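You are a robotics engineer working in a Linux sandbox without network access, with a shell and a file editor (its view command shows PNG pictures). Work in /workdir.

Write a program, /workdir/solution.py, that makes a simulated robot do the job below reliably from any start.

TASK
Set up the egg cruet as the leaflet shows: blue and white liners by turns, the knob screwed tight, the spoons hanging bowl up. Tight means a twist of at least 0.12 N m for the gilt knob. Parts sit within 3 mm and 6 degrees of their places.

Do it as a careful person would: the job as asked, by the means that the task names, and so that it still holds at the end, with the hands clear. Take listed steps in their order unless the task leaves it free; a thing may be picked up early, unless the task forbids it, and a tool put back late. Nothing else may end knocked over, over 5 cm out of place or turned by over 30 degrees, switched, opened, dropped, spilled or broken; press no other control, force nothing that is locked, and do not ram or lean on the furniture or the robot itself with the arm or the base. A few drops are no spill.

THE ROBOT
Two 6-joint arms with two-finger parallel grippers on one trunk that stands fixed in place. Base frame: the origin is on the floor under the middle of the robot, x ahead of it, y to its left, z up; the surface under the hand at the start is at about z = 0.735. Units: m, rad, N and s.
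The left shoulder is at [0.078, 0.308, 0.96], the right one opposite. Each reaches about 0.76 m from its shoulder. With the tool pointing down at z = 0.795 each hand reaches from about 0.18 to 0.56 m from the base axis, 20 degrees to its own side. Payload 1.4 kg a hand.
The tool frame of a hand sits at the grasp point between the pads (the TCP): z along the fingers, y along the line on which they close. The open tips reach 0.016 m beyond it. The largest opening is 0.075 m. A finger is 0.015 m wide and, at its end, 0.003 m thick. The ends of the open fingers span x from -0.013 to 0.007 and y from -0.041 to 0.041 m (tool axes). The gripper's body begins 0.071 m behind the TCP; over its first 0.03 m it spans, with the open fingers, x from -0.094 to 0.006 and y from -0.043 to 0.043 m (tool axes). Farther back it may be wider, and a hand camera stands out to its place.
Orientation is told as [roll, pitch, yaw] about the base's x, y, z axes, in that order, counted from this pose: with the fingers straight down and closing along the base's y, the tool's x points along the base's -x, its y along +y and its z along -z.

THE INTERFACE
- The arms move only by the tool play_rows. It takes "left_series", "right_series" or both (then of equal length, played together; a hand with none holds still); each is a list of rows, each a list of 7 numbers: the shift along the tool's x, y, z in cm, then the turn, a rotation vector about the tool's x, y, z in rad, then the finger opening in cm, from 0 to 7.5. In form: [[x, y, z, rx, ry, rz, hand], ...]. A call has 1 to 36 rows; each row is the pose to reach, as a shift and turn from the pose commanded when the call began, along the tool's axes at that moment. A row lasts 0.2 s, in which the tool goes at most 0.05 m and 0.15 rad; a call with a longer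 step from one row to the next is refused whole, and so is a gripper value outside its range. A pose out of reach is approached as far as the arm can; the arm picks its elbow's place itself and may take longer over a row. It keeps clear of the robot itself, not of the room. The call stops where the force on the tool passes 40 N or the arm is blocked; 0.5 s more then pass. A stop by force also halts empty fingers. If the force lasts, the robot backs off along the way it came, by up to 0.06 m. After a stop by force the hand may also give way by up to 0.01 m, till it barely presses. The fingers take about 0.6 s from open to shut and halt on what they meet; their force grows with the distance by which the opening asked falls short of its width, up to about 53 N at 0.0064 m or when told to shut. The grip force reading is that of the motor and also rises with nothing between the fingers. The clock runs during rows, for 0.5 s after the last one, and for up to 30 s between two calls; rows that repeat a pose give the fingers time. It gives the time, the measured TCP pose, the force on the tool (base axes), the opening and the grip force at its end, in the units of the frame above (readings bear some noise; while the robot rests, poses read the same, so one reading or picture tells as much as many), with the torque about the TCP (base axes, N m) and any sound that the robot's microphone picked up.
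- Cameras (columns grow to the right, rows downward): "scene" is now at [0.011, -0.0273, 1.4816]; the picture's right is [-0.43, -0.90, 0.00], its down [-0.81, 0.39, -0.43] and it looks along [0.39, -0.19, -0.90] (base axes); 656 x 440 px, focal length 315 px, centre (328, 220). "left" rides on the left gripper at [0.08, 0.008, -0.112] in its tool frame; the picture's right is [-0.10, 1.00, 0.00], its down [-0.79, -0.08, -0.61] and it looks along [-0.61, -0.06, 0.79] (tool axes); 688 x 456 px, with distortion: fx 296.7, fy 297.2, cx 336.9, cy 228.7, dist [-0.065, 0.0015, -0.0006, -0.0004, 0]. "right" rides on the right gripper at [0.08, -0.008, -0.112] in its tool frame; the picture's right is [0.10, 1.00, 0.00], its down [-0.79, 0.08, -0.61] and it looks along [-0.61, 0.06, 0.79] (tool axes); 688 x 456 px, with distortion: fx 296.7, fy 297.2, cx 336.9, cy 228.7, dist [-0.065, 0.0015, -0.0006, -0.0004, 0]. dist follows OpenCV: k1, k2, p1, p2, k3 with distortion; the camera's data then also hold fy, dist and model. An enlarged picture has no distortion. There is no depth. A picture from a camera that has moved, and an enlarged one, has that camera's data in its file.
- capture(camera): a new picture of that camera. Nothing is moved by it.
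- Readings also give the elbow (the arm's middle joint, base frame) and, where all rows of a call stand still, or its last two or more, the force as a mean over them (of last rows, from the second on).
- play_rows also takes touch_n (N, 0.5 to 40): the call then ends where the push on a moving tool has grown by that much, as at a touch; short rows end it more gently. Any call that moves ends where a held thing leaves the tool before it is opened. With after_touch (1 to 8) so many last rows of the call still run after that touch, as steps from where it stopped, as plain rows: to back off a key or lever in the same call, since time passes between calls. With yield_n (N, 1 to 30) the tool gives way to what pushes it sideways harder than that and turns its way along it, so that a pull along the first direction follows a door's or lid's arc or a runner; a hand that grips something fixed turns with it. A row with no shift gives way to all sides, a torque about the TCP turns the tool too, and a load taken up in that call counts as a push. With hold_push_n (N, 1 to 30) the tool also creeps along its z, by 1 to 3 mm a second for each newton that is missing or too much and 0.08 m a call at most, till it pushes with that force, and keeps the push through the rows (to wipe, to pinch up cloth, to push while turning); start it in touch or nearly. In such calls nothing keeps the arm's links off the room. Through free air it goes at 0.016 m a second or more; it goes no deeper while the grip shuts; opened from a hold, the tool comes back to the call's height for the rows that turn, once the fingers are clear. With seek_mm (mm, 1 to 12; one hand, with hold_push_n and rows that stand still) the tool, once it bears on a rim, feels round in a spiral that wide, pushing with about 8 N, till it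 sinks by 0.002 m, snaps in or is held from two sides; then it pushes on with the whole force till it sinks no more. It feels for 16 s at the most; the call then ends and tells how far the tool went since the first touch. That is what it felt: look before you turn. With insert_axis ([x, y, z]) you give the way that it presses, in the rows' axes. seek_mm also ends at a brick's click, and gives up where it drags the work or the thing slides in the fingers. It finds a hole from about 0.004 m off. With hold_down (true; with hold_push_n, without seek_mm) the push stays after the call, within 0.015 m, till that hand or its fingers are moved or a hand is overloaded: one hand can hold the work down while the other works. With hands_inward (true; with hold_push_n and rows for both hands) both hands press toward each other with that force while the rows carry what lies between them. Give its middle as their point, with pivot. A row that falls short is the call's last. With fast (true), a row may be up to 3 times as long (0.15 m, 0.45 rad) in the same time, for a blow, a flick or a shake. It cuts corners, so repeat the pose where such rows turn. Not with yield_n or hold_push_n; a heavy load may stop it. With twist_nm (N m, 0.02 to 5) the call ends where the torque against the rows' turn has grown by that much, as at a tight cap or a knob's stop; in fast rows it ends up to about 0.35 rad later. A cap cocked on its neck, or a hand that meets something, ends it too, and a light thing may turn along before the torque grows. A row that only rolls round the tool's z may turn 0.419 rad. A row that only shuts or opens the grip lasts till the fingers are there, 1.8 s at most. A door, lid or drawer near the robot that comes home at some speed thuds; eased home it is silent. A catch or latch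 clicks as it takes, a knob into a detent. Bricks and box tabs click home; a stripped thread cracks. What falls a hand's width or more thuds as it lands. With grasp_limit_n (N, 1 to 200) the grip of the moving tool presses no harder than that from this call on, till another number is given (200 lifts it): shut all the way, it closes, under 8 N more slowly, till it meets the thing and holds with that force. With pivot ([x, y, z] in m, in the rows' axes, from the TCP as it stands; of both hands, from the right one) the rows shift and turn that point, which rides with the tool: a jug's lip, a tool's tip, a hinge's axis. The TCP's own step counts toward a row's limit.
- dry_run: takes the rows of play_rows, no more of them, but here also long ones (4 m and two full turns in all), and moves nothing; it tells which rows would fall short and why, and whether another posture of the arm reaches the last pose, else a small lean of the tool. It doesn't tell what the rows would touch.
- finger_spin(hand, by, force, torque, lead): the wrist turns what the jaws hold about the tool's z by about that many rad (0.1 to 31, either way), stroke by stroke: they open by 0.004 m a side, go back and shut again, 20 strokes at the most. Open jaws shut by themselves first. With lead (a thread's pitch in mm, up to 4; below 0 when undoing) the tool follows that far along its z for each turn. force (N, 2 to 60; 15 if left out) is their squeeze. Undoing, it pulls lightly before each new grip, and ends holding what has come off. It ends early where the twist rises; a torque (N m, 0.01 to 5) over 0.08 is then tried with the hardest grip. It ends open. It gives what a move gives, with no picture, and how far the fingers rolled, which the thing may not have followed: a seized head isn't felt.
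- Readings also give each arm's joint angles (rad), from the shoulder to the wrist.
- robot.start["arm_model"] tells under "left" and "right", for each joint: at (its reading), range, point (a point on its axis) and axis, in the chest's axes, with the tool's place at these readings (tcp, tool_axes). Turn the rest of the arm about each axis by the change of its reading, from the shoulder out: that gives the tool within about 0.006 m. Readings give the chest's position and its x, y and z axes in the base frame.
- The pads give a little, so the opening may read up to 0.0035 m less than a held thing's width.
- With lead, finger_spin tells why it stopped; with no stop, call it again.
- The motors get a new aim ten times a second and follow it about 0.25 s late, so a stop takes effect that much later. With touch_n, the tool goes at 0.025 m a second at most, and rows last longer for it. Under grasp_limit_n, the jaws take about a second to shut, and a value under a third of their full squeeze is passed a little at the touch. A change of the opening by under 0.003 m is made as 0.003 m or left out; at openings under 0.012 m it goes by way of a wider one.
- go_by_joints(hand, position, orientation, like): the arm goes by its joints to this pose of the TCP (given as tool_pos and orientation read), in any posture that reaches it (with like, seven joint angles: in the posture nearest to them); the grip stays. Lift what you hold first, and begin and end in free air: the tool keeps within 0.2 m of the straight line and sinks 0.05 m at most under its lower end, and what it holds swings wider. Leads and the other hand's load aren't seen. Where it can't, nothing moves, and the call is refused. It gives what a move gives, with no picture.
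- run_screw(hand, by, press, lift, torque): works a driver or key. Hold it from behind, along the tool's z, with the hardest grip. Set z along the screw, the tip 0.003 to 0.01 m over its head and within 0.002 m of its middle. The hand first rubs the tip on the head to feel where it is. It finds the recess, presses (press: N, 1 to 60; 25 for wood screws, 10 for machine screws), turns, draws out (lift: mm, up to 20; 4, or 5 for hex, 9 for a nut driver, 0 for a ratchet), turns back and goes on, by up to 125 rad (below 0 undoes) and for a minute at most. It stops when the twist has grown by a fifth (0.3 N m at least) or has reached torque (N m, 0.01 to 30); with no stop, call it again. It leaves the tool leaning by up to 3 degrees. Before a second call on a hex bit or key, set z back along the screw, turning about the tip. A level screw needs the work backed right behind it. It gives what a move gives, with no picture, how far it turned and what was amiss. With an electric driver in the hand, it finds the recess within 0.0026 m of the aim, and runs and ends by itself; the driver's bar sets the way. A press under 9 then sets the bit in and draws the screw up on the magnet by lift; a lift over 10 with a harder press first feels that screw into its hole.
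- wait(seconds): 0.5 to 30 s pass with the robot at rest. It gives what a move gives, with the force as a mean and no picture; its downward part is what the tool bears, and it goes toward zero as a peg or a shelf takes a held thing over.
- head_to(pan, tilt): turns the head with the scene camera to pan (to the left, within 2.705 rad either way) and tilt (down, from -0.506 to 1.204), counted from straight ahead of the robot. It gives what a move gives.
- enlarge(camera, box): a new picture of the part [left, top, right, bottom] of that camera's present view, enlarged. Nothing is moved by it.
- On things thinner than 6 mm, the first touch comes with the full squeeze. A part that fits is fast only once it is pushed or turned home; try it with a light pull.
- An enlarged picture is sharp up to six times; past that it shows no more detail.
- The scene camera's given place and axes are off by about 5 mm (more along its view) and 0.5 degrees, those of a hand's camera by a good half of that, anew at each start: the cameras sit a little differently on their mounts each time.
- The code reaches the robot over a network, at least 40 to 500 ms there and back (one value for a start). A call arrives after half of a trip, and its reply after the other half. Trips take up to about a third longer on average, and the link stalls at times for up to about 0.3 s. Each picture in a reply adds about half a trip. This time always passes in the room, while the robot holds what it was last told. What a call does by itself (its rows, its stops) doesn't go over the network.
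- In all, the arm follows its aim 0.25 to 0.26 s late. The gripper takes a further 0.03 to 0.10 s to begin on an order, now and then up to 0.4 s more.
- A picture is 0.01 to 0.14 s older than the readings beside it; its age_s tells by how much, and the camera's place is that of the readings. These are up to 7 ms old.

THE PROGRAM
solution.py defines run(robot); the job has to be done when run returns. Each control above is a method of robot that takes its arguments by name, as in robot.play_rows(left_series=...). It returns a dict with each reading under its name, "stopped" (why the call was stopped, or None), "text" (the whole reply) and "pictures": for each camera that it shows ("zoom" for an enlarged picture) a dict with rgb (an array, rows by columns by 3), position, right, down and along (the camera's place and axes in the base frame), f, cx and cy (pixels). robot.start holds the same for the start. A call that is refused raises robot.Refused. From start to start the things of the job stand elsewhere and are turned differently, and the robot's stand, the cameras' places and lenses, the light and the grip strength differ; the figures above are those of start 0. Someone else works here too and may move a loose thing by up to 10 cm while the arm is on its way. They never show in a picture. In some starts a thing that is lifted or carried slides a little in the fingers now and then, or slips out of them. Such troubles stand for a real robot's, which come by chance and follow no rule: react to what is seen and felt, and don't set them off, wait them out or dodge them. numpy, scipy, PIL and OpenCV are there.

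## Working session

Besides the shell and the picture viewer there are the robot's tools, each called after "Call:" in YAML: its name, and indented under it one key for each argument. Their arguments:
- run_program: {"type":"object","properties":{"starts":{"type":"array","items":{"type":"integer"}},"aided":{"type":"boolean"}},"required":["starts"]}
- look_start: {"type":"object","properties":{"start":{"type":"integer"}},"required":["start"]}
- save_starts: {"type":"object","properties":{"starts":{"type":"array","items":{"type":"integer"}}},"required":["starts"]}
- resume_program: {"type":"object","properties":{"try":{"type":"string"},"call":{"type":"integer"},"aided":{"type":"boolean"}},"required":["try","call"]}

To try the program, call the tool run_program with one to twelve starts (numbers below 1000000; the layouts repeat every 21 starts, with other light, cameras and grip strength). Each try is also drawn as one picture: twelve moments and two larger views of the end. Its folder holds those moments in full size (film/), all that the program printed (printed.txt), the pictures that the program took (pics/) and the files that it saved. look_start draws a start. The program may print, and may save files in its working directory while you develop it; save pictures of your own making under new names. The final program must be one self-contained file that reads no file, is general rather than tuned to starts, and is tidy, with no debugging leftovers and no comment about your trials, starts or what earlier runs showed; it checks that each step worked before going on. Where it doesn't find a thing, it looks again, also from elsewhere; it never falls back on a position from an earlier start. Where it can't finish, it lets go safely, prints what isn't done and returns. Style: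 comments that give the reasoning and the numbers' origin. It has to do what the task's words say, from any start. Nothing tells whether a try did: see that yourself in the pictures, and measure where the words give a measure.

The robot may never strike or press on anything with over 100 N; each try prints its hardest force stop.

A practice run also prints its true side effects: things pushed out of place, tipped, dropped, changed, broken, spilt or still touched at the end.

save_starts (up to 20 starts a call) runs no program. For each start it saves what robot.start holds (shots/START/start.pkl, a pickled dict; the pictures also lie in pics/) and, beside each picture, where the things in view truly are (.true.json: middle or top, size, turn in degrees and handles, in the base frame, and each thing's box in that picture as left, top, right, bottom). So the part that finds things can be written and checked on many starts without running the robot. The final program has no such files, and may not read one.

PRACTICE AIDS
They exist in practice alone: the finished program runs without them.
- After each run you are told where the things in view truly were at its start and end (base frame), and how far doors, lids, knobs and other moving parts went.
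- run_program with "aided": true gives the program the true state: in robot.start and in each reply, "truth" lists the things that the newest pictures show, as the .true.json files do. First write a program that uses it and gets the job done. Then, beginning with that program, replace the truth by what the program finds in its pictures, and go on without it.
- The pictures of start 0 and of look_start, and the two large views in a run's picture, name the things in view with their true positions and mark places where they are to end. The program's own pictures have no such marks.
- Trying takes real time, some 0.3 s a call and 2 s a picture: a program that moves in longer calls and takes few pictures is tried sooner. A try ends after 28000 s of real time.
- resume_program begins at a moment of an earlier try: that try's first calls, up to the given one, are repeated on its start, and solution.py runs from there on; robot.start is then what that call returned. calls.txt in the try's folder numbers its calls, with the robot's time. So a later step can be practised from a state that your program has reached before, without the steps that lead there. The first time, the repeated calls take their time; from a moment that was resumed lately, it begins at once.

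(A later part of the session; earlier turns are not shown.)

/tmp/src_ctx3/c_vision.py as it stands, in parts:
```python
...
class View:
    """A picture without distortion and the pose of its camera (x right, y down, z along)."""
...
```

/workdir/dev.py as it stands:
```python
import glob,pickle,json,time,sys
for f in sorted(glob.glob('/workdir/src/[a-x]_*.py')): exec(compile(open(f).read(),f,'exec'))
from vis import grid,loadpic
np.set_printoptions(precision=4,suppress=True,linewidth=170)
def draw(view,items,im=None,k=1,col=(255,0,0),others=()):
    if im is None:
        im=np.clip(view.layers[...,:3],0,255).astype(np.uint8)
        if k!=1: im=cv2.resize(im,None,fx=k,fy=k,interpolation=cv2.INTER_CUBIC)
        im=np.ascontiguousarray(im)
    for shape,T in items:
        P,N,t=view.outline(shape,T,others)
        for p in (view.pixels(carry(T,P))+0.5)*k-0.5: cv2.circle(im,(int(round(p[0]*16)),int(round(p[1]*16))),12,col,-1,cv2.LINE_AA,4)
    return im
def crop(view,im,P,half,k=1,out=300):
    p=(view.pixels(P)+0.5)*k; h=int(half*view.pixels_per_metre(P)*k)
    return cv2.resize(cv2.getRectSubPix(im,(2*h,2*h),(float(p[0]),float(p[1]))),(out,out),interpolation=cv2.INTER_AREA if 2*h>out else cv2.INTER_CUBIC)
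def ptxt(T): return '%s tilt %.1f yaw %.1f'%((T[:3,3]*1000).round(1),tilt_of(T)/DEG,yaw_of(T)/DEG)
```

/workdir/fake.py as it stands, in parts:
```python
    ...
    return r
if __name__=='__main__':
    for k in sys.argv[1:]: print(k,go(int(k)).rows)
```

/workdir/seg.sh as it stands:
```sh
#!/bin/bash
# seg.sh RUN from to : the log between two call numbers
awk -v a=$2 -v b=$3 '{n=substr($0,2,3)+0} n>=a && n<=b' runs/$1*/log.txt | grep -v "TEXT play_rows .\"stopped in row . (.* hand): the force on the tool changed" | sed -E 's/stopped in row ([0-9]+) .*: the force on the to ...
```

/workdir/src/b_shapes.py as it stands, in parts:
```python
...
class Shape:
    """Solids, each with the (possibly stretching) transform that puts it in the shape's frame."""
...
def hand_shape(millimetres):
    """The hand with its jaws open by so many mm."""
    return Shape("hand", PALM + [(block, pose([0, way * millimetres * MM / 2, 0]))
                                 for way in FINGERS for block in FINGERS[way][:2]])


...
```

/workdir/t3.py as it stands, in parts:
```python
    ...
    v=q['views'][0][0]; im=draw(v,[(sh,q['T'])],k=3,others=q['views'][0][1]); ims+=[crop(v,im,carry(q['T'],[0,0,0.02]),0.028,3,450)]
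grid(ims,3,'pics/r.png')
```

```bash
cd /workdir && ./seg.sh 019_start4 380 412; echo; ./seg.sh 019_start3 295 318
```

```text
380 SURVEY missing {'spoon': 1} new 
380 TAKE spoon left cost 3.16 [555.2 103.9 749. ] t0.5 y-0 turn -60 pitch 35 -> [ 402.7 -170.5 780.9] t0.0 y-60 seat
381 travel l err [3.5 1. 3.3] [ 0.1 -1.1 0.3] F [-0.1, -1.2, 2.7] w 36.4 
382 #159 rack 0.64 [-4.6 4.7 -3.8] [ 0.2 0. -0. ]
382 #160 spoon 0.71 [-0.6 3. -0.7] [ 1.9 0.2 -2.8]
383 glide l err [-2.2 1. -3.2] [-0.3 0.4 -0.2] F [1.7, -0.3, 0.4] w 36.4 
384 glide l err [-0.5 -0.3 1.6] [ 0.3 -0. -0.1] F [0.9, -1.0, 2.0] w 36.4 
384 LEFT 1.6
385 jaws w 4.1 f 57.7 F [-0.5, 0.2, 0.9]
386 glide l err [-1.7 0.3 -5.2] [0.6 0.6 0. ] F [-0.1, 0.6, -1.8] w 4.4 
387 travel l err [ -1.1 1.5 -10.1] [ 1.1 0.3 -0.3] F [5.8, -8.9, 2.2] w 4.4 
388 #161 stand 0.60 [2.5 0.3 2. ] [-0.6 0.8 -1. ]
388 #162 spoon 0.70 [ 1.7 -4.7 0.2] [-3.9 -1.4 0.7]
388 HELD [ 0.5 -0. -0. ] [-0.5 -0.6 0. ] firm 0.67
388 #163 ring 0.86 [0.1 0. 0. ] [ 0.1 -0.3 -4. ]
388 #164 ring 0.85 [ 0. -0. -0.] [ 0. -0. 0.]
389 glide l err [-3.2 -1.5 7.6] [-0.5 -0.5 0.2] F [-3.7, 4.5, -2.2] w 4.4 
390 #165 stand 0.60 [ 2.8 2.1 -1.2] [-0.4 1. -0.9]
390 #166 spoon 0.73 [-3.4 4.3 0.3] [2.9 2.3 0.6]
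390 HELD [-3.4 4.3 0.3] [2.9 2.3 0.6] firm 0.59
390 #167 ring 0.87 [0.1 0. 0. ] [ 0. -0.3 -3.9]
390 #168 ring 0.88 [ 0. -0. 0.] [ 0. -0. -0.]
391 glide l err [-0.7 -0.3 -4.5] [ 0.6 0.6 -0.2] F [6.9, -8.7, 2.4] w 4.4 
392 glide l err [ 0.6 1.7 -1.6] [-0.1 -0. -0.1] F [-2.9, 2.2, -0.7] w 4.4 
393 glide l err [ 0.6 -1.1 6.6] [-0.5 -0.4 0.1] F [5.1, -6.2, 2.3] w 4.4 
394 glide l err [ 0.1 1.4 -1.4] [0.1 0. 0.2] F [1.6, -2.1, 0.7] w 4.4 
394 LINED [ 0. 1.5 74.6] [0.1 0. 0.2] target [ 3.9 3.1 -0.2] [-0.4 1. -0.9]
395 glide l err [ 1.1 -0. 74.8] [-0.3 -0.3 0.3] F [-1.1, -0.1, -0.7] w 4.4 TOUCH row 5
396 glide l err [ 1.2 1. 75.2] [-0.3 -0.2 0.3] F [-0.9, 1.0, -0.7] w 4.4 TOUCH row 2
396 LEFT 75.2
397 glide l err [0. 1.3 1.1] [0.1 0. 0. ] F [-6.6, 7.0, -3.7] w 4.4 
398 #169 stand 0.58 [ 3.4 2.2 -0.5] [-0.3 0.9 -0.9]
398 #170 spoon 0.70 [ 4.2 -9.8 -3.4] [-2.8 -1.2 0.2]
398 HELD [ 1.3 -3.3 -0.3] [-2.1 -0.9 0.3] firm 0.67
398 #171 ring 0.87 [0.1 0.1 0. ] [ 0.1 -0.2 -4.1]
398 #172 ring 0.87 [-0. 0. 0.] [ 0. -0. -0.]
399 glide l err [-0.4 0.7 -0. ] [-0. -0.1 0. ] F [-1.9, 2.4, -0.8] w 4.4 
400 #173 stand 0.60 [ 0.5 0.4 -1.2] [-0.3 0.9 -1. ]
400 #174 spoon 0.76 [-1.3 3. 3.5] [-1.8 -0.8 0.1]
400 HELD [-0. 0.2 0.1] [-0. -0. 0.1] firm 0.75
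400 #175 ring 0.87 [0. 0.1 0.1] [ 0.1 -0.2 -4.1]
400 #176 ring 0.87 [-0. 0. 0.] [ 0. -0. -0.]
401 glide l err [-0.4 1.6 -0.1] [0.4 0.2 0. ] F [3.2, -3.9, 2.8] w 4.4 
402 glide l err [ 1. 0.4 -0.2] [0.3 0.1 0.1] F [-1.6, 2.6, -1.3] w 4.4 
403 glide l err [ 0.2 -0.3 -3.7] [ 0.3 0.4 -0.1] F [1.7, -2.1, 1.2] w 4.4 
403 LINED [-0.4 0.1 73.3] [ 0.3 0.4 -0.1] target [ 1.8 1.5 -0.1] [-0.3 0.9 -1. ]
404 glide l err [-0.1 0.2 70.2] [ 0.4 0.4 -0.1] F [2.1, -2.3, -0.5] w 4.4 TOUCH row 2
405 glide l err [-0.5 -0.3 64.5] [ 0.4 0.3 -0.1] F [0.4, -1.6, -0.1] w 4.4 TOUCH row 3
406 glide l err [-0.5 -0.9 63.8] [ 0.3 0.3 -0.1] F [1.7, -1.3, 0.1] w 4.4 TOUCH row 2
406 LEFT 63.8
407 glide l err [-1.1 0.7 0.8] [-0.4 -0.6 0.1] F [-1.9, 3.6, -1.7] w 4.4 
408 #177 stand 0.58 [ 1.1 0.4 -1.1] [-0.3 0.9 -0.8]
408 #178 spoon 0.74 [ 1.2 -2.7 0.2] [-2.1 -0.9 0. ]
408 HELD [ 0.3 -1.1 -0.1] [-0.7 -0.1 0.1] firm 0.71
408 #179 ring 0.87 [0.1 0.1 0.1] [ 0. -0.2 -3.6]
408 #180 ring 0.87 [0. 0. 0.] [ 0. -0. 0.]
409 glide l err [-0.6 0.2 -0.8] [ 0.1 0.4 -0.2] F [-1.1, 2.1, -1.4] w 4.4 
410 #181 stand 0.60 [ 1.9 0.8 -1.1] [-0.3 1. -0.9]
410 #182 spoon 0.68 [1. 1.1 0.7] [-0.1 -0.9 0.1]
410 HELD [-0.2 1.4 0.2] [ 0.7 0. -0.1] firm 0.71
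410 #183 ring 0.87 [0. 0.1 0.1] [ 0. -0.3 -3.4]
410 #184 ring 0.87 [ 0.2 -0.5 -0.5] [-0.2 -0.1 0.1]
411 glide l err [-1.6 0.3 -5.5] [ 0.7 0.1 -0. ] F [5.3, -6.7, 3.3] w 4.4 
412 glide l err [-0.5 0.2 0.8] [-0.2 -0.2 -0.1] F [1.1, -1.7, 0.6] w 4.4 
412 LINED [-0. -0.3 78.9] [-0.2 -0.2 -0.1] target [ 2.8 1.2 -0.6] [-0.3 1. -0.9]

295 SURVEY missing {} new spoon[393.7 -24.4 786.3] t0.5 y-14
295 TAKE spoon left cost 2.17 [502.6 204.5 744.5] t0.3 y0 turn 90 pitch 15 -> [393.2 -21.2 776.6] t0.0 y-120 seat
296 travel l err [-1.3 0.9 -3.2] [ 0.1 -0.2 -0. ] F [-6.3, 1.9, -0.3] w 36.3 
297 #119 rack 0.74 [-1.1 1.1 -1. ] [-0.4 -1.4 -0.3]
297 #120 spoon 0.46 [-0.1 -1.6 1.5] [0.4 0. 0.5]
298 glide l err [ 0.4 1.1 -4.2] [0.3 0.5 0.4] F [6.1, -0.9, 0.0] w 36.3 
299 glide l err [ 0.3 -0.4 1.2] [ 0.2 -0.3 0.1] F [-2.7, 1.2, 0.2] w 36.3 
299 LEFT 1.2
300 jaws w 4.0 f 26.5 F [-0.2, 1.2, -0.3]
301 glide l err [-0.7 -0.2 -2. ] [ 0.2 -0. -0.1] F [-0.1, 0.1, -0.5] w 4.0 
302 travel l err [-0.3 -0.2 -3. ] [ 0.5 -0.4 0. ] F [5.6, -6.2, 4.0] w 4.0 
303 #121 stand 0.60 [-0.5 0.4 -0.1] [-0.7 0.5 -0.4]
303 #122 spoon 0.57 [ 3.6 -0.3 2.6] [-1.8 -4.5 0.2]
303 HELD [ 3.6 -0.3 2.6] [-1.8 -4.5 0.2] firm 0.45
303 #123 ring 0.69 [-0.1 0.2 0.3] [ 0.3 0.1 -2. ]
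303 #124 ring 0.70 [-0.1 0.1 0.3] [0.2 0.1 0. ]
304 glide l err [-1.5 -0.9 3.6] [-0.6 -0.5 -0. ] F [-6.9, 5.2, -3.8] w 4.0 
305 #125 stand 0.59 [ 0.1 1.7 -1. ] [-0.7 0.6 -0.2]
305 #126 spoon 0.61 [ 1.4 -1.2 0.1] [-0.9 -1.1 -0.9]
305 HELD [-1.2 0.7 -0. ] [ 0.5 0.9 -0.1] firm 0.62
305 #127 ring 0.60 [0. 0.1 0.2] [ 0.2 0.1 -2.2]
305 #128 ring 0.64 [-0.2 0.2 0.6] [0.2 0.3 0. ]
306 glide l err [ 0.8 -4. -1.9] [-0.3 -0. -0.4] F [1.3, -2.7, 0.2] w 4.0 
307 glide l err [-0.1 -2. -0.3] [-0.4 0.2 -0.1] F [1.1, -2.5, 0.2] w 4.0 
308 glide l err [ 0.1 -1. 0.7] [-0.7 0. 0.1] F [4.7, -5.1, 2.5] w 4.0 
309 glide l err [-0.3 0.7 2.1] [-0.1 -0.1 0.3] F [-1.3, -0.3, -0.6] w 4.0 
309 LINED [ 0. 0.5 78.1] [-0.1 -0.1 0.3] target [0.8 0.7 0.7] [-0.7 0.6 -0.2]
310 glide l err [-0.2 -0.6 79. ] [-0.3 -0.4 0.2] F [-0.6, 0.1, 0.0] w 4.0 TOUCH row 3
310 LEFT 79.0
311 glide l err [-0.8 0.6 -0.2] [0.1 0.1 0. ] F [-1.9, 1.0, -1.5] w 4.0 
312 #129 stand 0.53 [-0.1 1.5 -1.3] [ 0.2 0.6 -0.2]
312 #130 spoon 0.59 [ 1. -1. 2.4] [-0.8 -0.9 -0.1]
312 HELD [ 1.4 -1.3 0. ] [-0.9 -1. -0.4] firm 0.64
312 #131 ring 0.47 [ 0.6 1.1 -0.5] [-0.8 -0. 0.4]
312 #132 ring 0.64 [ 0.4 -1.9 -2.7] [-0.1 -0.3 6.3]
313 glide l err [ 3.8 -1. 0. ] [-0.4 -0.8 -0.1] F [1.1, -1.3, 1.0] w 4.0 
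314 #133 stand 0.56 [-1.8 0.1 -1.1] [ 0.1 0.6 -0.4]
314 #134 spoon 0.60 [ 5.6 -3.6 -2.9] [-1.7 -2.8 0.4]
314 HELD [ 1.8 -0.8 -0.3] [-0.5 -1.2 -0.2] firm 0.61
314 #135 ring 0.47 [ 0.6 1.1 -0.3] [-0.8 0.2 0.4]
314 #136 ring 0.69 [ 0.3 -1.8 -2.4] [-0.1 -0.4 6.2]
315 glide l err [ 4.8 -0.7 2.4] [-0.4 -1.6 -0. ] F [1.0, -0.2, 0.3] w 4.0 
316 glide l err [ 4. -1.1 2.1] [-0. -0.9 0.1] F [-0.6, 1.0, -0.2] w 4.0 
317 glide l err [1.3 0.3 3. ] [-0.1 -0.5 0.1] F [-1.4, 1.9, -0.3] w 4.0 
318 glide l err [0.4 0.3 3.9] [-0.2 -0.6 0.3] F [1.5, -1.2, 3.5] w 4.0 
318 LINED [ 1.5 -0. 79.9] [-0.2 -0.6 0.3] target [-5.4 0.8 -3.1] [ 0.1 0.6 -0.4]
```

```bash
cd /workdir && cat > rec.py <<'E'
import sys
from dev import *
def piece(key):
    if key is None: return None
    name,i=key
    return (hand_shape(0) if name=='hand' else globals()[name]).pieces[i][0]
def load(run): return pickle.load(open(glob.glob('/workdir/runs/%s*/rec.pkl'%run)[0],'rb'))
def unpack(r):
    pic=dict(r['lens'],rgb=cv2.imdecode(r['jpg'],1))
    view=View(pic,r['camera']); view.picture=pic
    shape=Shape(r['name'],[(piece(k),T) for k,T in r['pieces'] if k is not None])
    others=[(piece(k),T) for k,T in r['others'] if k is not None]
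    return view,shape,others
def show(r,guess=True,im=None,raw=False):
    view,shape,others=unpack(r)
    if im is None: im=view.picture['rgb'].copy()
    if raw: return im
    if guess: im=draw(view,[(shape,r['guesses'][len(r['guesses'])//2])],im,col=(0,160,255),others=others)
    return draw(view,[(shape,r['pose'])],im,others=others)
if __name__=='__main__':
    R=load(sys.argv[1]); ims=[]
    guess='-g' in sys.argv
    ids=[a for a in sys.argv[2:] if a[0]!='-']
    for k in ids:
        im=None
        for j in k.rstrip('r').split('+'): r=R[int(j)]; im=show(r,guess,im,k.endswith('r'))
        cv2.putText(im,'#%s %s %.2f'%(k,r['name'],r['score']),(5,22),0,0.7,(255,255,0),2)
        ims.append(cv2.resize(im,(688,456)))
    n=1 if len(ims)==1 else 2 if len(ims)<=4 else 3
    while len(ims)%n: ims.append(np.zeros_like(ims[0]))
    im=np.vstack([np.hstack(ims[i:i+n]) for i in range(0,len(ims),n)])
    if n==3: im=cv2.resize(im,None,fx=0.75,fy=0.75,interpolation=cv2.INTER_AREA)
    cv2.imwrite('pics/r.png',im[...,::-1])
E
python rec.py 019_start4 166r 166+168 174+176 160 && cp pics/r.png pics/a.png && python rec.py 019_start3 126r 126+128 130r 130+132
```

```text
(no output)
```

View /workdir/pics/a.png

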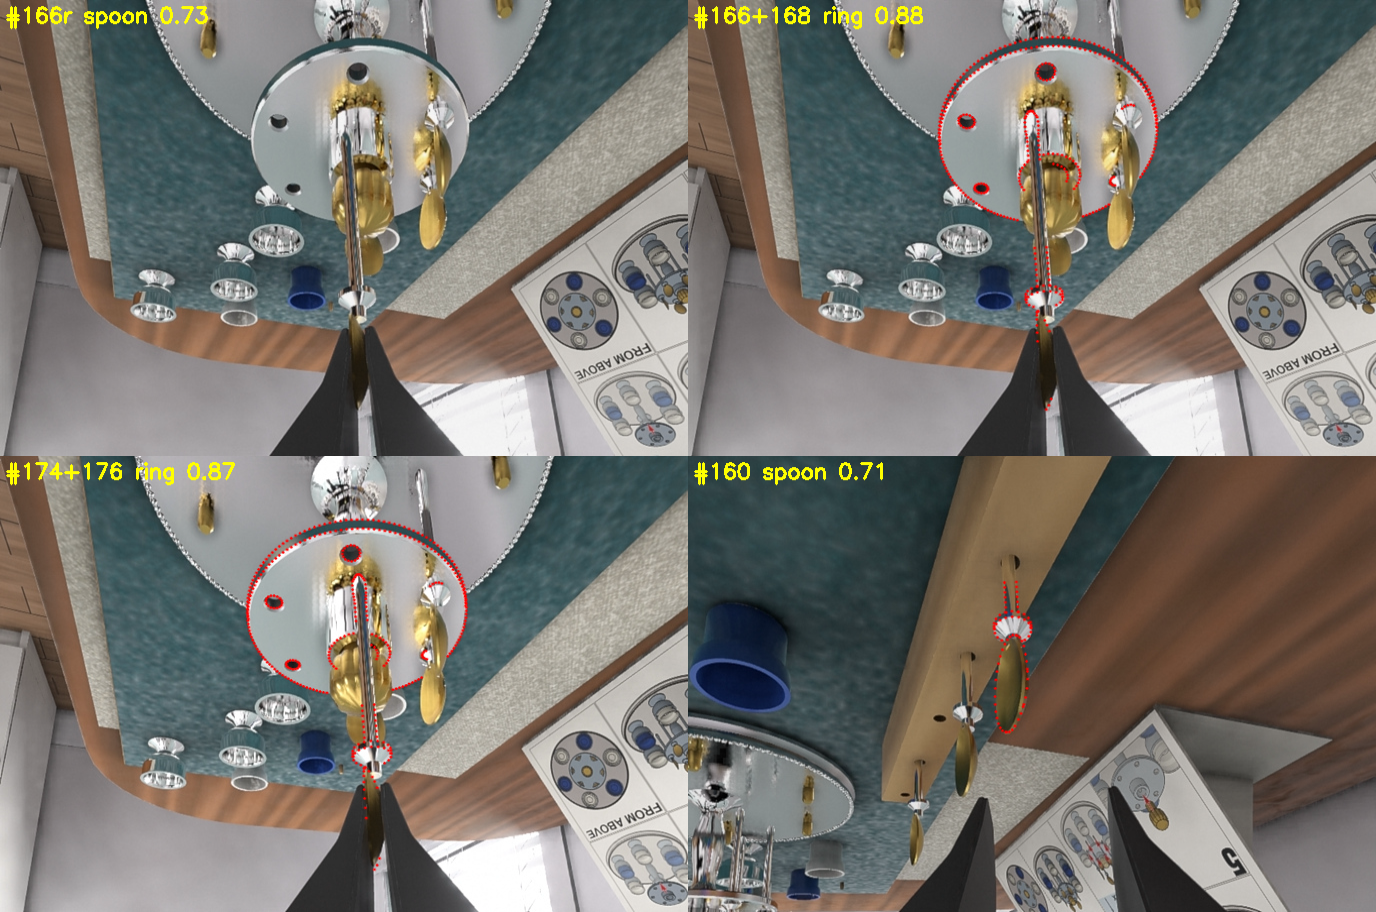

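View /workdir/pics/r.png

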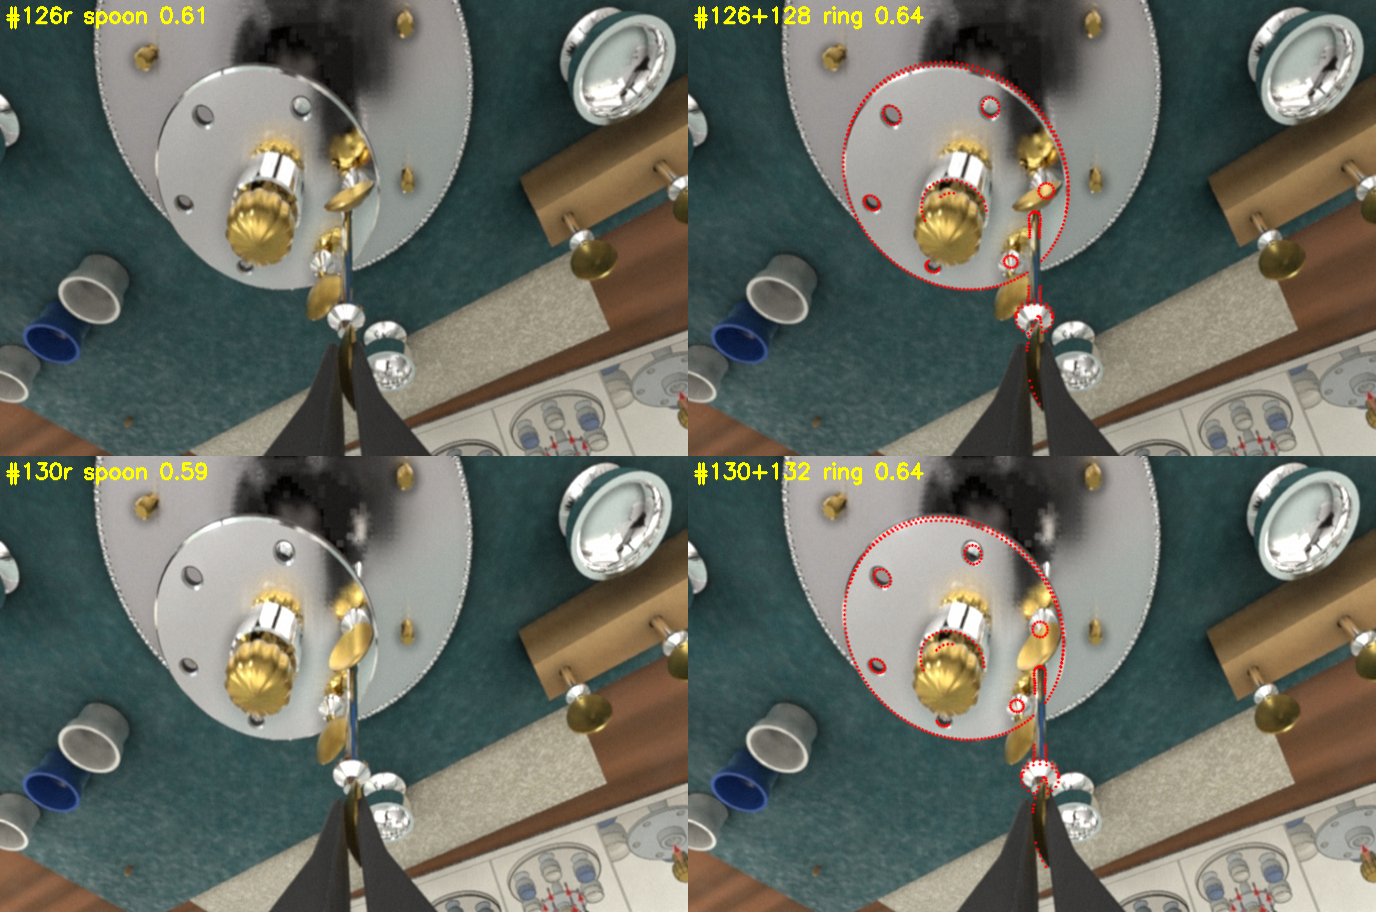

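```bash
cd /workdir; wc -l src/*.py; cat src/a_core.py src/b_shapes.py
```

```text
  157 src/a_core.py
  240 src/b_shapes.py
  236 src/c_vision.py
  258 src/d_survey.py
  226 src/e_arm.py
  181 src/f_plan.py
  282 src/g_job.py
   87 src/z_dev.py
   46 src/z_exp.py
 1713 total
from collections import Counter, namedtuple
from functools import cache, cached_property
from itertools import product

import cv2
import numpy as np
from scipy.optimize import least_squares, linear_sum_assignment
from scipy.spatial import ConvexHull, cKDTree
from scipy.spatial.transform import Rotation

MM = 1e-3
DEG = np.pi / 180
UP = np.array([0.0, 0.0, 1.0])
FINGERS_DOWN = np.diag([-1.0, 1.0, -1.0])  # the tool's axes at orientation [0, 0, 0]


class Trouble(Exception):
    """A step did not work out; the text says what was seen or felt."""


class NotFound(Trouble):
    """A part that is needed has not been seen anywhere."""


# ---------------------------------------------------------------- poses (4 x 4 matrices)

def pose(position=(0, 0, 0), rotation=np.eye(3)):
    T = np.eye(4)
    T[:3, :3], T[:3, 3] = rotation, position
    return T


def turn(rotvec):
    return Rotation.from_rotvec(np.array(rotvec, float)).as_matrix()


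def rotvec(R):
    return Rotation.from_matrix(np.array(R)).as_rotvec()


def inv(T):
    return np.linalg.inv(T)


def carry(T, points):
    """The points of a frame, told in the frame that T is told in."""
    return np.asarray(points) @ T[:3, :3].T + T[:3, 3]


def shifted(T, shift):
    return pose(T[:3, 3] + shift, T[:3, :3])


def nudged(T, change):
    """T after a shift change[:3] and a turn change[3:] about its own origin, in outer axes."""
    return pose(T[:3, 3] + change[:3], turn(change[3:]) @ T[:3, :3])


def difference(A, B):
    """The change by which nudged(B, change) is A."""
    return np.r_[A[:3, 3] - B[:3, 3], rotvec(A[:3, :3] @ B[:3, :3].T)]


def tilt_of(T):
    return float(np.arccos(np.clip(T[2, 2], -1, 1)))


def yaw_of(T):
    return float(np.arctan2(T[1, 0], T[0, 0]))


def wrap(angle, period=2 * np.pi):
    return (angle + period / 2) % period - period / 2


def leaning(yaw, pitch):
    """Tool axes that close level, face along yaw and point that way by pitch."""
    return turn(yaw * UP) @ turn([0, -pitch, 0]) @ FINGERS_DOWN


def polar(radius, angle, z=0.0):
    return np.stack(np.broadcast_arrays(radius * np.cos(angle), radius * np.sin(angle), z), -1)


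def flat(vector):
    return np.linalg.norm(np.asarray(vector)[..., :2], axis=-1)


def spun(angles):
    """Poses turned about z by each of the angles."""
    T = np.tile(np.eye(4), (np.size(angles), 1, 1))
    T[:, :3, :3] = turn(np.outer(angles, UP))
    return T


def angle_about(axis, u, v):
    """The turn about the axis that brings u into line with v."""
    return np.arctan2(np.cross(u, v) @ axis, np.sum(u * v, -1) - (u @ axis) * (v @ axis))


# ---------------------------------------------------------------- the arm's kinematics

class Chain:
    """One arm as robot.start["arm_model"] gives it; works on many postures at once. The joints are
    a swivel, three parallel hinges, a side hinge and a roll whose axis meets that of the last."""

    JOINTS = [0, 1, 3, 4, 5, 6]  # the third of the seven listed joints does not move

    def __init__(self, start, side, offsets=0.0, footing=np.eye(4)):
        model = start["arm_model"][side]
        chest = footing @ pose(start["chest position"], np.array(start["chest axes"]).T)
        self.zero = np.array(model["at"])[self.JOINTS] - offsets
        self.low, self.high = np.array(model["range"])[self.JOINTS].T
        self.points = carry(chest, np.array(model["point"])[self.JOINTS])
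        axes = np.array(model["axis"])[self.JOINTS] @ chest[:3, :3].T
        self.axes = axes / np.linalg.norm(axes, axis=1, keepdims=True)
        self.tool = chest @ pose(model["tcp"], turn(rotvec(np.array(model["tool_axes"]).T)))

    def forward(self, q):
        q = np.atleast_2d(q)
        T = np.tile(np.eye(4), (len(q), 1, 1))
        for axis, point, angle in zip(self.axes, self.points, (q - self.zero).T):
            joint = np.tile(np.eye(4), (len(q), 1, 1))
            joint[:, :3, :3] = turn(angle[:, None] * axis)
            joint[:, :3, 3] = point - joint[:, :3, :3] @ point
            T = T @ joint
        return T @ self.tool

    def inverse(self, goals):
        """The elbow-up posture for each goal, or the nearest one that the joints allow, and the
        reserve (m) to the end of reach or of a joint's range (below 0: the goal is missed)."""
        swivel, hinge, _, _, side, roll = self.axes
        base, shoulder, elbow, wrist, on_side, on_roll = self.points
        centre = on_roll + roll * ((on_side - on_roll) @ roll)
        motion = np.reshape(goals, (-1, 4, 4)) @ inv(self.tool)
        moved = motion[:, :3, :3] @ centre + motion[:, :3, 3]
        q0 = angle_about(swivel, np.cross(hinge, UP), moved - base)
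        back = turn(-q0[:, None] * swivel)
        R, moved = back @ motion[:, :3, :3], (back @ (moved - base)[..., None])[..., 0] + base
        # Only the side hinge can take the roll axis out of the plane of the three hinges.
        way = np.sign(np.cross(side, roll) @ hinge)
        q4 = way * (np.arcsin(np.clip(R @ roll @ hinge, -1, 1)) - np.arcsin(roll @ hinge))
        bent = turn(q4[:, None] * side)
        pitch = angle_about(hinge, bent @ roll, R @ roll)
        q5 = angle_about(roll, hinge @ R, hinge @ bent)
        span = moved - turn(pitch[:, None] * hinge) @ (centre - wrist) - shoulder
        upper, lower = (np.linalg.norm(np.cross(v, hinge)) for v in (elbow - shoulder, wrist - elbow))
        distance = np.linalg.norm(np.cross(span, hinge), axis=1)
        longest = upper + lower - 4 * MM  # the joints get too quick where the arm is straight
        cosine = (np.minimum(distance, longest) ** 2 - upper ** 2 - lower ** 2) / (2 * upper * lower)
        bend = np.arccos(np.clip(cosine, -1, 1)) - angle_about(hinge, elbow - shoulder, wrist - elbow)
        q1 = angle_about(hinge, elbow - shoulder + turn(bend[:, None] * hinge) @ (wrist - elbow), span)
        q = self.zero + np.c_[q0, q1, bend, pitch - q1 - bend, q4, q5]
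        q = wrap(q - (self.low + self.high) / 2) + (self.low + self.high) / 2
        to_stop = np.minimum(q - self.low, self.high - q).min(1) - 0.02
        reserve = np.minimum(longest - distance, 0.15 * to_stop)  # 0.15 m: about the hand's length
        return np.clip(q, self.low + 0.02, self.high - 0.02), reserve


# ---------------------------------------------------------------- solids that shapes are made of

PLAIN, GILT, DARK = range(3)  # an edge is any change of colour, the end of gilt or the end of black


def along(a, b, spacing):
    """The middles of equal stretches from a to b, none longer than spacing."""
    count = int(np.ceil(np.linalg.norm(b - a) / spacing))
    return a + (np.arange(count)[:, None] + 0.5) / count * (b - a)


class Lathe:
    """A turned solid. Its section is listed as (r, z) in mm, from the axis round the outside and
    back. Pictures show the circles of the corners `rims`, the sides of the faces `flanks`, and the
    corners `contours` where they are on the silhouette. Gilt solids show their whole silhouette."""

    CELL = 0.2 * MM

    def __init__(self, section, rims=(), flanks=(), contours=None, tint=PLAIN):
        self.section, self.tint = np.array(section, float) * MM, tint
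        run = np.diff(self.section, axis=0)
        self.normals = run[:, ::-1] * [1, -1] / np.linalg.norm(run, axis=1, keepdims=True)
        self.rims, self.flanks = rims, range(len(run)) if tint == GILT else flanks
        self.contours = contours or range(1, len(run) if tint == GILT else 0)
        self.low, self.high = self.section[:, 1].min(), self.section[:, 1].max()
        self.radius = self.section[:, 0].max()
        cells = np.round((self.section - [0, self.low]) / self.CELL).astype(np.int32)
        self.filled = cv2.fillPoly(np.zeros(cells.max(0)[::-1] + 2, np.uint8), [cells], 1)

    def surface(self, spacing):
        rings = np.vstack([along(a, b, spacing) for a, b in zip(self.section, self.section[1:])]
                          + [self.section])
        return np.vstack([polar(r, np.linspace(0, 2 * np.pi, int(7 * r / spacing) + 2), z)
                          for r, z in rings])

    def edges(self, eye, spacing):
        """Points on the edges seen from eye, the edges' directions and the outward normals."""
        bearing, found = np.arctan2(eye[1], eye[0]), [np.zeros((0, 9))]
        for i in (*self.rims, *self.contours):
            (r, z), faces = self.section[i], self.normals[[i - 1, i % len(self.normals)]]
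            count = int(np.clip(2 * np.pi * r / spacing, 16, 160))
            angle = bearing + np.arange(count) * 2 * np.pi / count
            if i in self.contours:  # on the silhouette one face is turned to the eye, one away
                front = [np.sum(polar(a, angle, b) * (eye - polar(r, angle, z)), 1) > 0
                         for a, b in faces]
                angle = angle[front[0] != front[1]]
            out = faces.sum(0) / np.linalg.norm(faces.sum(0))
            found.append(np.c_[polar(r, angle, z), polar(1, angle + np.pi / 2),
                               polar(out[0], angle, out[1])])
        for i in self.flanks:
            a, b = self.normals[i]
            r, z = along(*self.section[i:i + 2], spacing).T
            cosine = (a * r + b * (z - eye[2])) / (a * flat(eye) + 1e-12)  # where sight grazes
            r, z, cosine = (v[np.abs(cosine) < 0.97] for v in (r, z, cosine))
            for angle in (bearing + np.arccos(cosine), bearing - np.arccos(cosine)):
                found.append(np.c_[polar(r, angle, z), polar(-b, angle, a), polar(a, angle, b)])
        return np.split(np.vstack(found), 3, axis=1)

    def hides(self, points, eye):
        ray = eye - points
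        with np.errstate(all="ignore"):  # the stretch of each ray inside the bounding cylinder
            ends = (np.array([[self.low], [self.high]]) - points[:, 2]) / ray[:, 2]
            middle = -np.sum(points[:, :2] * ray[:, :2], 1) / flat(ray) ** 2
            half = np.sqrt(middle ** 2 + (self.radius ** 2 - flat(points) ** 2) / flat(ray) ** 2)
            first = np.maximum(np.maximum(ends.min(0), middle - half), 0)
            last = np.minimum(np.minimum(ends.max(0), middle + half), 1)
        hidden = first < last
        steps = np.linspace(first[hidden], last[hidden], 40, axis=1)[..., None]
        inside = points[hidden, None] + steps * ray[hidden, None]
        hidden[hidden] = self.filled[np.round((inside[..., 2] - self.low) / self.CELL).astype(int),
                                     np.round(flat(inside) / self.CELL).astype(int)].any(1)
        return hidden


class Block:
    """A convex solid round the given corners (mm). Pictures show the `lines`: (from, to, outward)."""

    def __init__(self, corners, lines=(), tint=PLAIN):
        self.corners, self.tint = np.array(corners, float) * MM, tint
        self.hull = ConvexHull(self.corners)
        self.lines = np.reshape(lines, (-1, 3, 3)) * [[MM], [MM], [1]]

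    def surface(self, spacing):
        points = [self.corners]
        for a, b, c in self.corners[self.hull.simplices]:
            count = int(max(map(np.linalg.norm, (b - a, c - a, c - b))) / spacing) + 1
            i, j = np.tril_indices(count + 1)
            points.append(a + (np.outer(i, b - a) + np.outer(j, c - b)) / count)
        return np.vstack(points)

    def edges(self, eye, spacing):
        found = [np.r_[point, b - a, out] for a, b, out in self.lines
                 for point in along(a, b, spacing)]
        return np.split(np.reshape(found, (-1, 9)), 3, axis=1)

    def hides(self, points, eye):
        normals, offsets = self.hull.equations[:, :3], self.hull.equations[:, 3]
        rise = (eye - points) @ normals.T + 1e-12
        crossing = -(points @ normals.T + offsets) / rise
        first = np.where(rise < 0, crossing, 0).max(1, initial=0)
        return first < np.where(rise > 0, crossing, 1).min(1, initial=1)


def box(xs, ys, zs):
    return [(x, y, z) for x in xs for y in ys for z in zs]


class Shape:
    """Solids, each with the (possibly stretching) transform that puts it in the shape's frame."""

    def __init__(self, name, pieces):
        self.name = name
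        self.pieces = [p if isinstance(p, tuple) else (p, np.eye(4)) for p in pieces]

    @cached_property
    def cloud(self):
        return self.surface(1.5 * MM)

    @cached_property
    def middle(self):
        return self.cloud.mean(0)

    def surface(self, spacing):
        points = np.vstack([carry(T, solid.surface(spacing)) for solid, T in self.pieces])
        return points[np.unique(np.round(points / (0.7 * spacing)), axis=0, return_index=True)[1]]

    def at(self, T):
        return [(solid, T @ place) for solid, place in self.pieces]


# ---------------------------------------------------------------- the things of the job
# All sizes are in mm, measured on pictures from several sides and rounded. Each thing's frame has
# its origin in the middle of its foot and z up its axis; the stand's origin is on top of its plate.

MAT, TABLE = -16 * MM, -24 * MM  # their heights, from the top of the plate
PEG_PLACES = [pose(polar(78 * MM, (30 + 60 * k) * DEG)) for k in range(6)]
HOLE_PLACES = list(spun(np.arange(6) * 60 * DEG) @ pose([-40 * MM, 0, 0]))  # x points inward

PLATE = Lathe([(0, -16), (110.5, -16), (110.5, -8), (104, 1.2), (101, 0), (0, 0)], rims=[3])
POST = Lathe([(0, 0), (20, 0), (19, 3), (7, 13), (10, 35), (7, 72), (13, 82), (13, 84), (7, 84),
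              (7, 90), (3, 90), (3, 100), (0, 100)])
PEG = Lathe([(0, 2), (3.5, 2), (3.5, 10.5), (2.5, 12), (0, 12)], contours=[2, 3], tint=GILT)
STAND = Shape("stand", [PLATE, POST] + [(PEG, place) for place in PEG_PLACES])

CUP = Shape("cup", [Lathe(
    [(0, 0), (18.2, 0), (18.2, 1.6), (10.5, 6), (7.5, 12), (7.5, 16.5), (13, 19), (18, 23),
     (21.6, 28), (21.6, 40.5), (22.6, 41.5), (22.6, 42.8), (19.4, 42.8), (19, 28), (0, 24)],
    rims=[2, 11, 12], flanks=[8])])
LINER = Lathe([(0, 0), (17.2, 1.3), (17.9, 20.6), (20, 24.8), (20.6, 34.8), (18.2, 34.8), (16, 4),
               (0, 3)], rims=[1, 4, 5], flanks=[1, 2, 3])
BLUE_LINER, WHITE_LINER = Shape("blue liner", [LINER]), Shape("white liner", [LINER])

DISC = Lathe([(0, 0), (50, 0.9), (49.8, 5), (14, 5), (14, 18.8), (8.4, 18.8), (8.4, 6), (0, 6)],
             rims=[1, 2, 4, 5])
HOLE = Lathe([(0, 4), (3.4, 4), (3.4, 5), (0, 5)], rims=[2])
RING = Shape("ring", [DISC] + [(HOLE, place) for place in HOLE_PLACES])

KNOB = Shape("knob", [Lathe([(0, 0), (7.6, 0), (7.6, 13.8), (11.9, 17.3), (13.5, 20.9), (13.5, 32.7),
                             (11.3, 36.6), (6.2, 39.7), (0, 41.2)], tint=GILT)])

# The middle of the stem is left out of the outline: it tells nothing of where the tip is.
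HANDLE = Lathe([(0, 0), (1.2, 0.9), (2.4, 3.6), (2.4, 7.6), (2, 12), (2, 22), (2, 55), (2, 73), (6, 73),
                (6, 75), (2.3, 78.2), (2.3, 81), (0, 81)],
               rims=[9], flanks=[0, 1, 2, 3, 4, 6, 8], contours=[1, 2, 8])
BOWL = Lathe([(0, 0), (3.9, 0.5), (7.2, 1.6), (9.4, 2.8), (11, 3.9), (11, 4.5), (0, 4.5)], tint=GILT)
SPOON = Shape("spoon", [HANDLE, (BOWL, pose(np.array([2.2, 0, 95.3]) * MM,  # a dish drawn out long
                                            [[0, 0, -1], [0, 1, 0], [1.43, 0, 0]]))])


def border(corners):
    """The sides of a flat face as lines of a Block."""
    corners = np.array(corners, float)
    return [(a, b, a + b - 2 * corners.mean(0)) for a, b in zip(corners, np.roll(corners, 1, 0))]


SLOT_PLACES = [pose([0, (k - 2.5) * 50 * MM, 0]) for k in range(6)]
RACK = Shape("rack", [Block(
    box((-14, 14), (-139, 139), (0, 46)),
    border([(-14, -139, 46), (-14, 139, 46), (14, 139, 46), (14, -139, 46)])
    + [((-14, -139, 0), (-14, 139, 0), (-1, 0, 0))])]
    + [(HOLE, shifted(place, 41 * MM * UP)) for place in SLOT_PLACES])
FULL_RACK = Shape("rack", RACK.pieces + [piece for slot in SLOT_PLACES for piece in SPOON.at(slot)])
LEAFLET = Shape("leaflet", [(Block(
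    box((0, 3), (-214, 214), (0, 303)),
    border([(0, -214, 0), (0, 214, 0), (0, 214, 303), (0, -214, 303)])),
    pose(rotation=turn([0, 40 * DEG, 0])))])

# The leaflet's steps, in its order. A seat is a pose on the stand and the depth over which the part
# slides onto it. The knob's seat is where its thread starts.
Seat = namedtuple("Seat", "shape place entry")
STEPS = [
    [Seat(CUP, place, 12 * MM) for place in PEG_PLACES],
    [Seat((BLUE_LINER, WHITE_LINER)[k % 2], shifted(place, 24 * MM * UP), 19 * MM)
     for k, place in enumerate(PEG_PLACES)],
    [Seat(RING, pose(84 * MM * UP), 16 * MM)],
    [Seat(KNOB, pose(98 * MM * UP), 5 * MM)],
    [Seat(SPOON, shifted(place, 16 * MM * UP), 73 * MM) for place in HOLE_PLACES],
]
SEATS = sum(STEPS, [])
KIT = Counter(seat.shape for seat in SEATS)


# ---------------------------------------------------------------- the hand, in its tool frame

def finger(way):
    """One finger (way: 1 or -1 along y) with the jaws shut; its lines are the outline that the
    hand's camera sees round the tip."""
    corners = [(x, way * y, z) for z, back, thick in ((16, -5, 3), (0, -17, 5), (-12, -26, 7))
               for x in (back, 7) for y in (0, thick)]
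    lines = [((3.6, 0, 14.9), (-5.5, 0, 14.4), (0, -1, 0)), ((-5.5, 0, 14.4), (-24.7, 0, -10), (0, -1, 0)),
             ((5, 0.3, 16.7), (5, 2.3, 16.7), (0, 0, 1)), ((7, 2.4, 13), (7, 6.2, -8), (0, 1, 0))]
    root = [(x, way * y, z) for z, back, thick in ((-12, -26, 7), (-58, -82, 30))
            for x in (back, 6) for y in (0, thick)]
    return Block(corners), Block(root), Block(box((0, 1), (0, 1), (-90, -91)), np.array(lines) * [1, way, 1], DARK)


FINGERS = {way: finger(way) for way in (1, -1)}
PALM = [Block(box((-94, 6), (-52, 52), (-100, -60))),
        (Lathe([(0, -260), (42, -260), (42, -190), (31, -170), (31, -100), (0, -100)]),
         pose([-44 * MM, 0, 0])),  # the gripper's motor and the wrist, round the roll axis
        Block(box((-15, 70), (-18, 18), (-138, -112))),  # the camera's bracket
        Block(box((62, 114), (-30, 30), (-146, -100)))]  # the camera, on either hand


@cache
def hand_shape(millimetres):
    """The hand with its jaws open by so many mm."""
    return Shape("hand", PALM + [(block, pose([0, way * millimetres * MM / 2, 0]))
                                 for way in FINGERS for block in FINGERS[way][:2]])


def finger_lines(opening):
    return Shape("fingers", [(FINGERS[way][2], pose([0, way * opening / 2, 0])) for way in FINGERS])


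# The robot's own deck and the foot of an arm, in the base frame.
DECK = Shape("deck", [Block(box((-100, 165), (-420, 420), (850, 860)))]
             + [(Lathe([(0, 860), (48, 860), (48, 1000), (0, 1000)]), pose([0.06, y, 0])) for y in (0.3, -0.3)])
```

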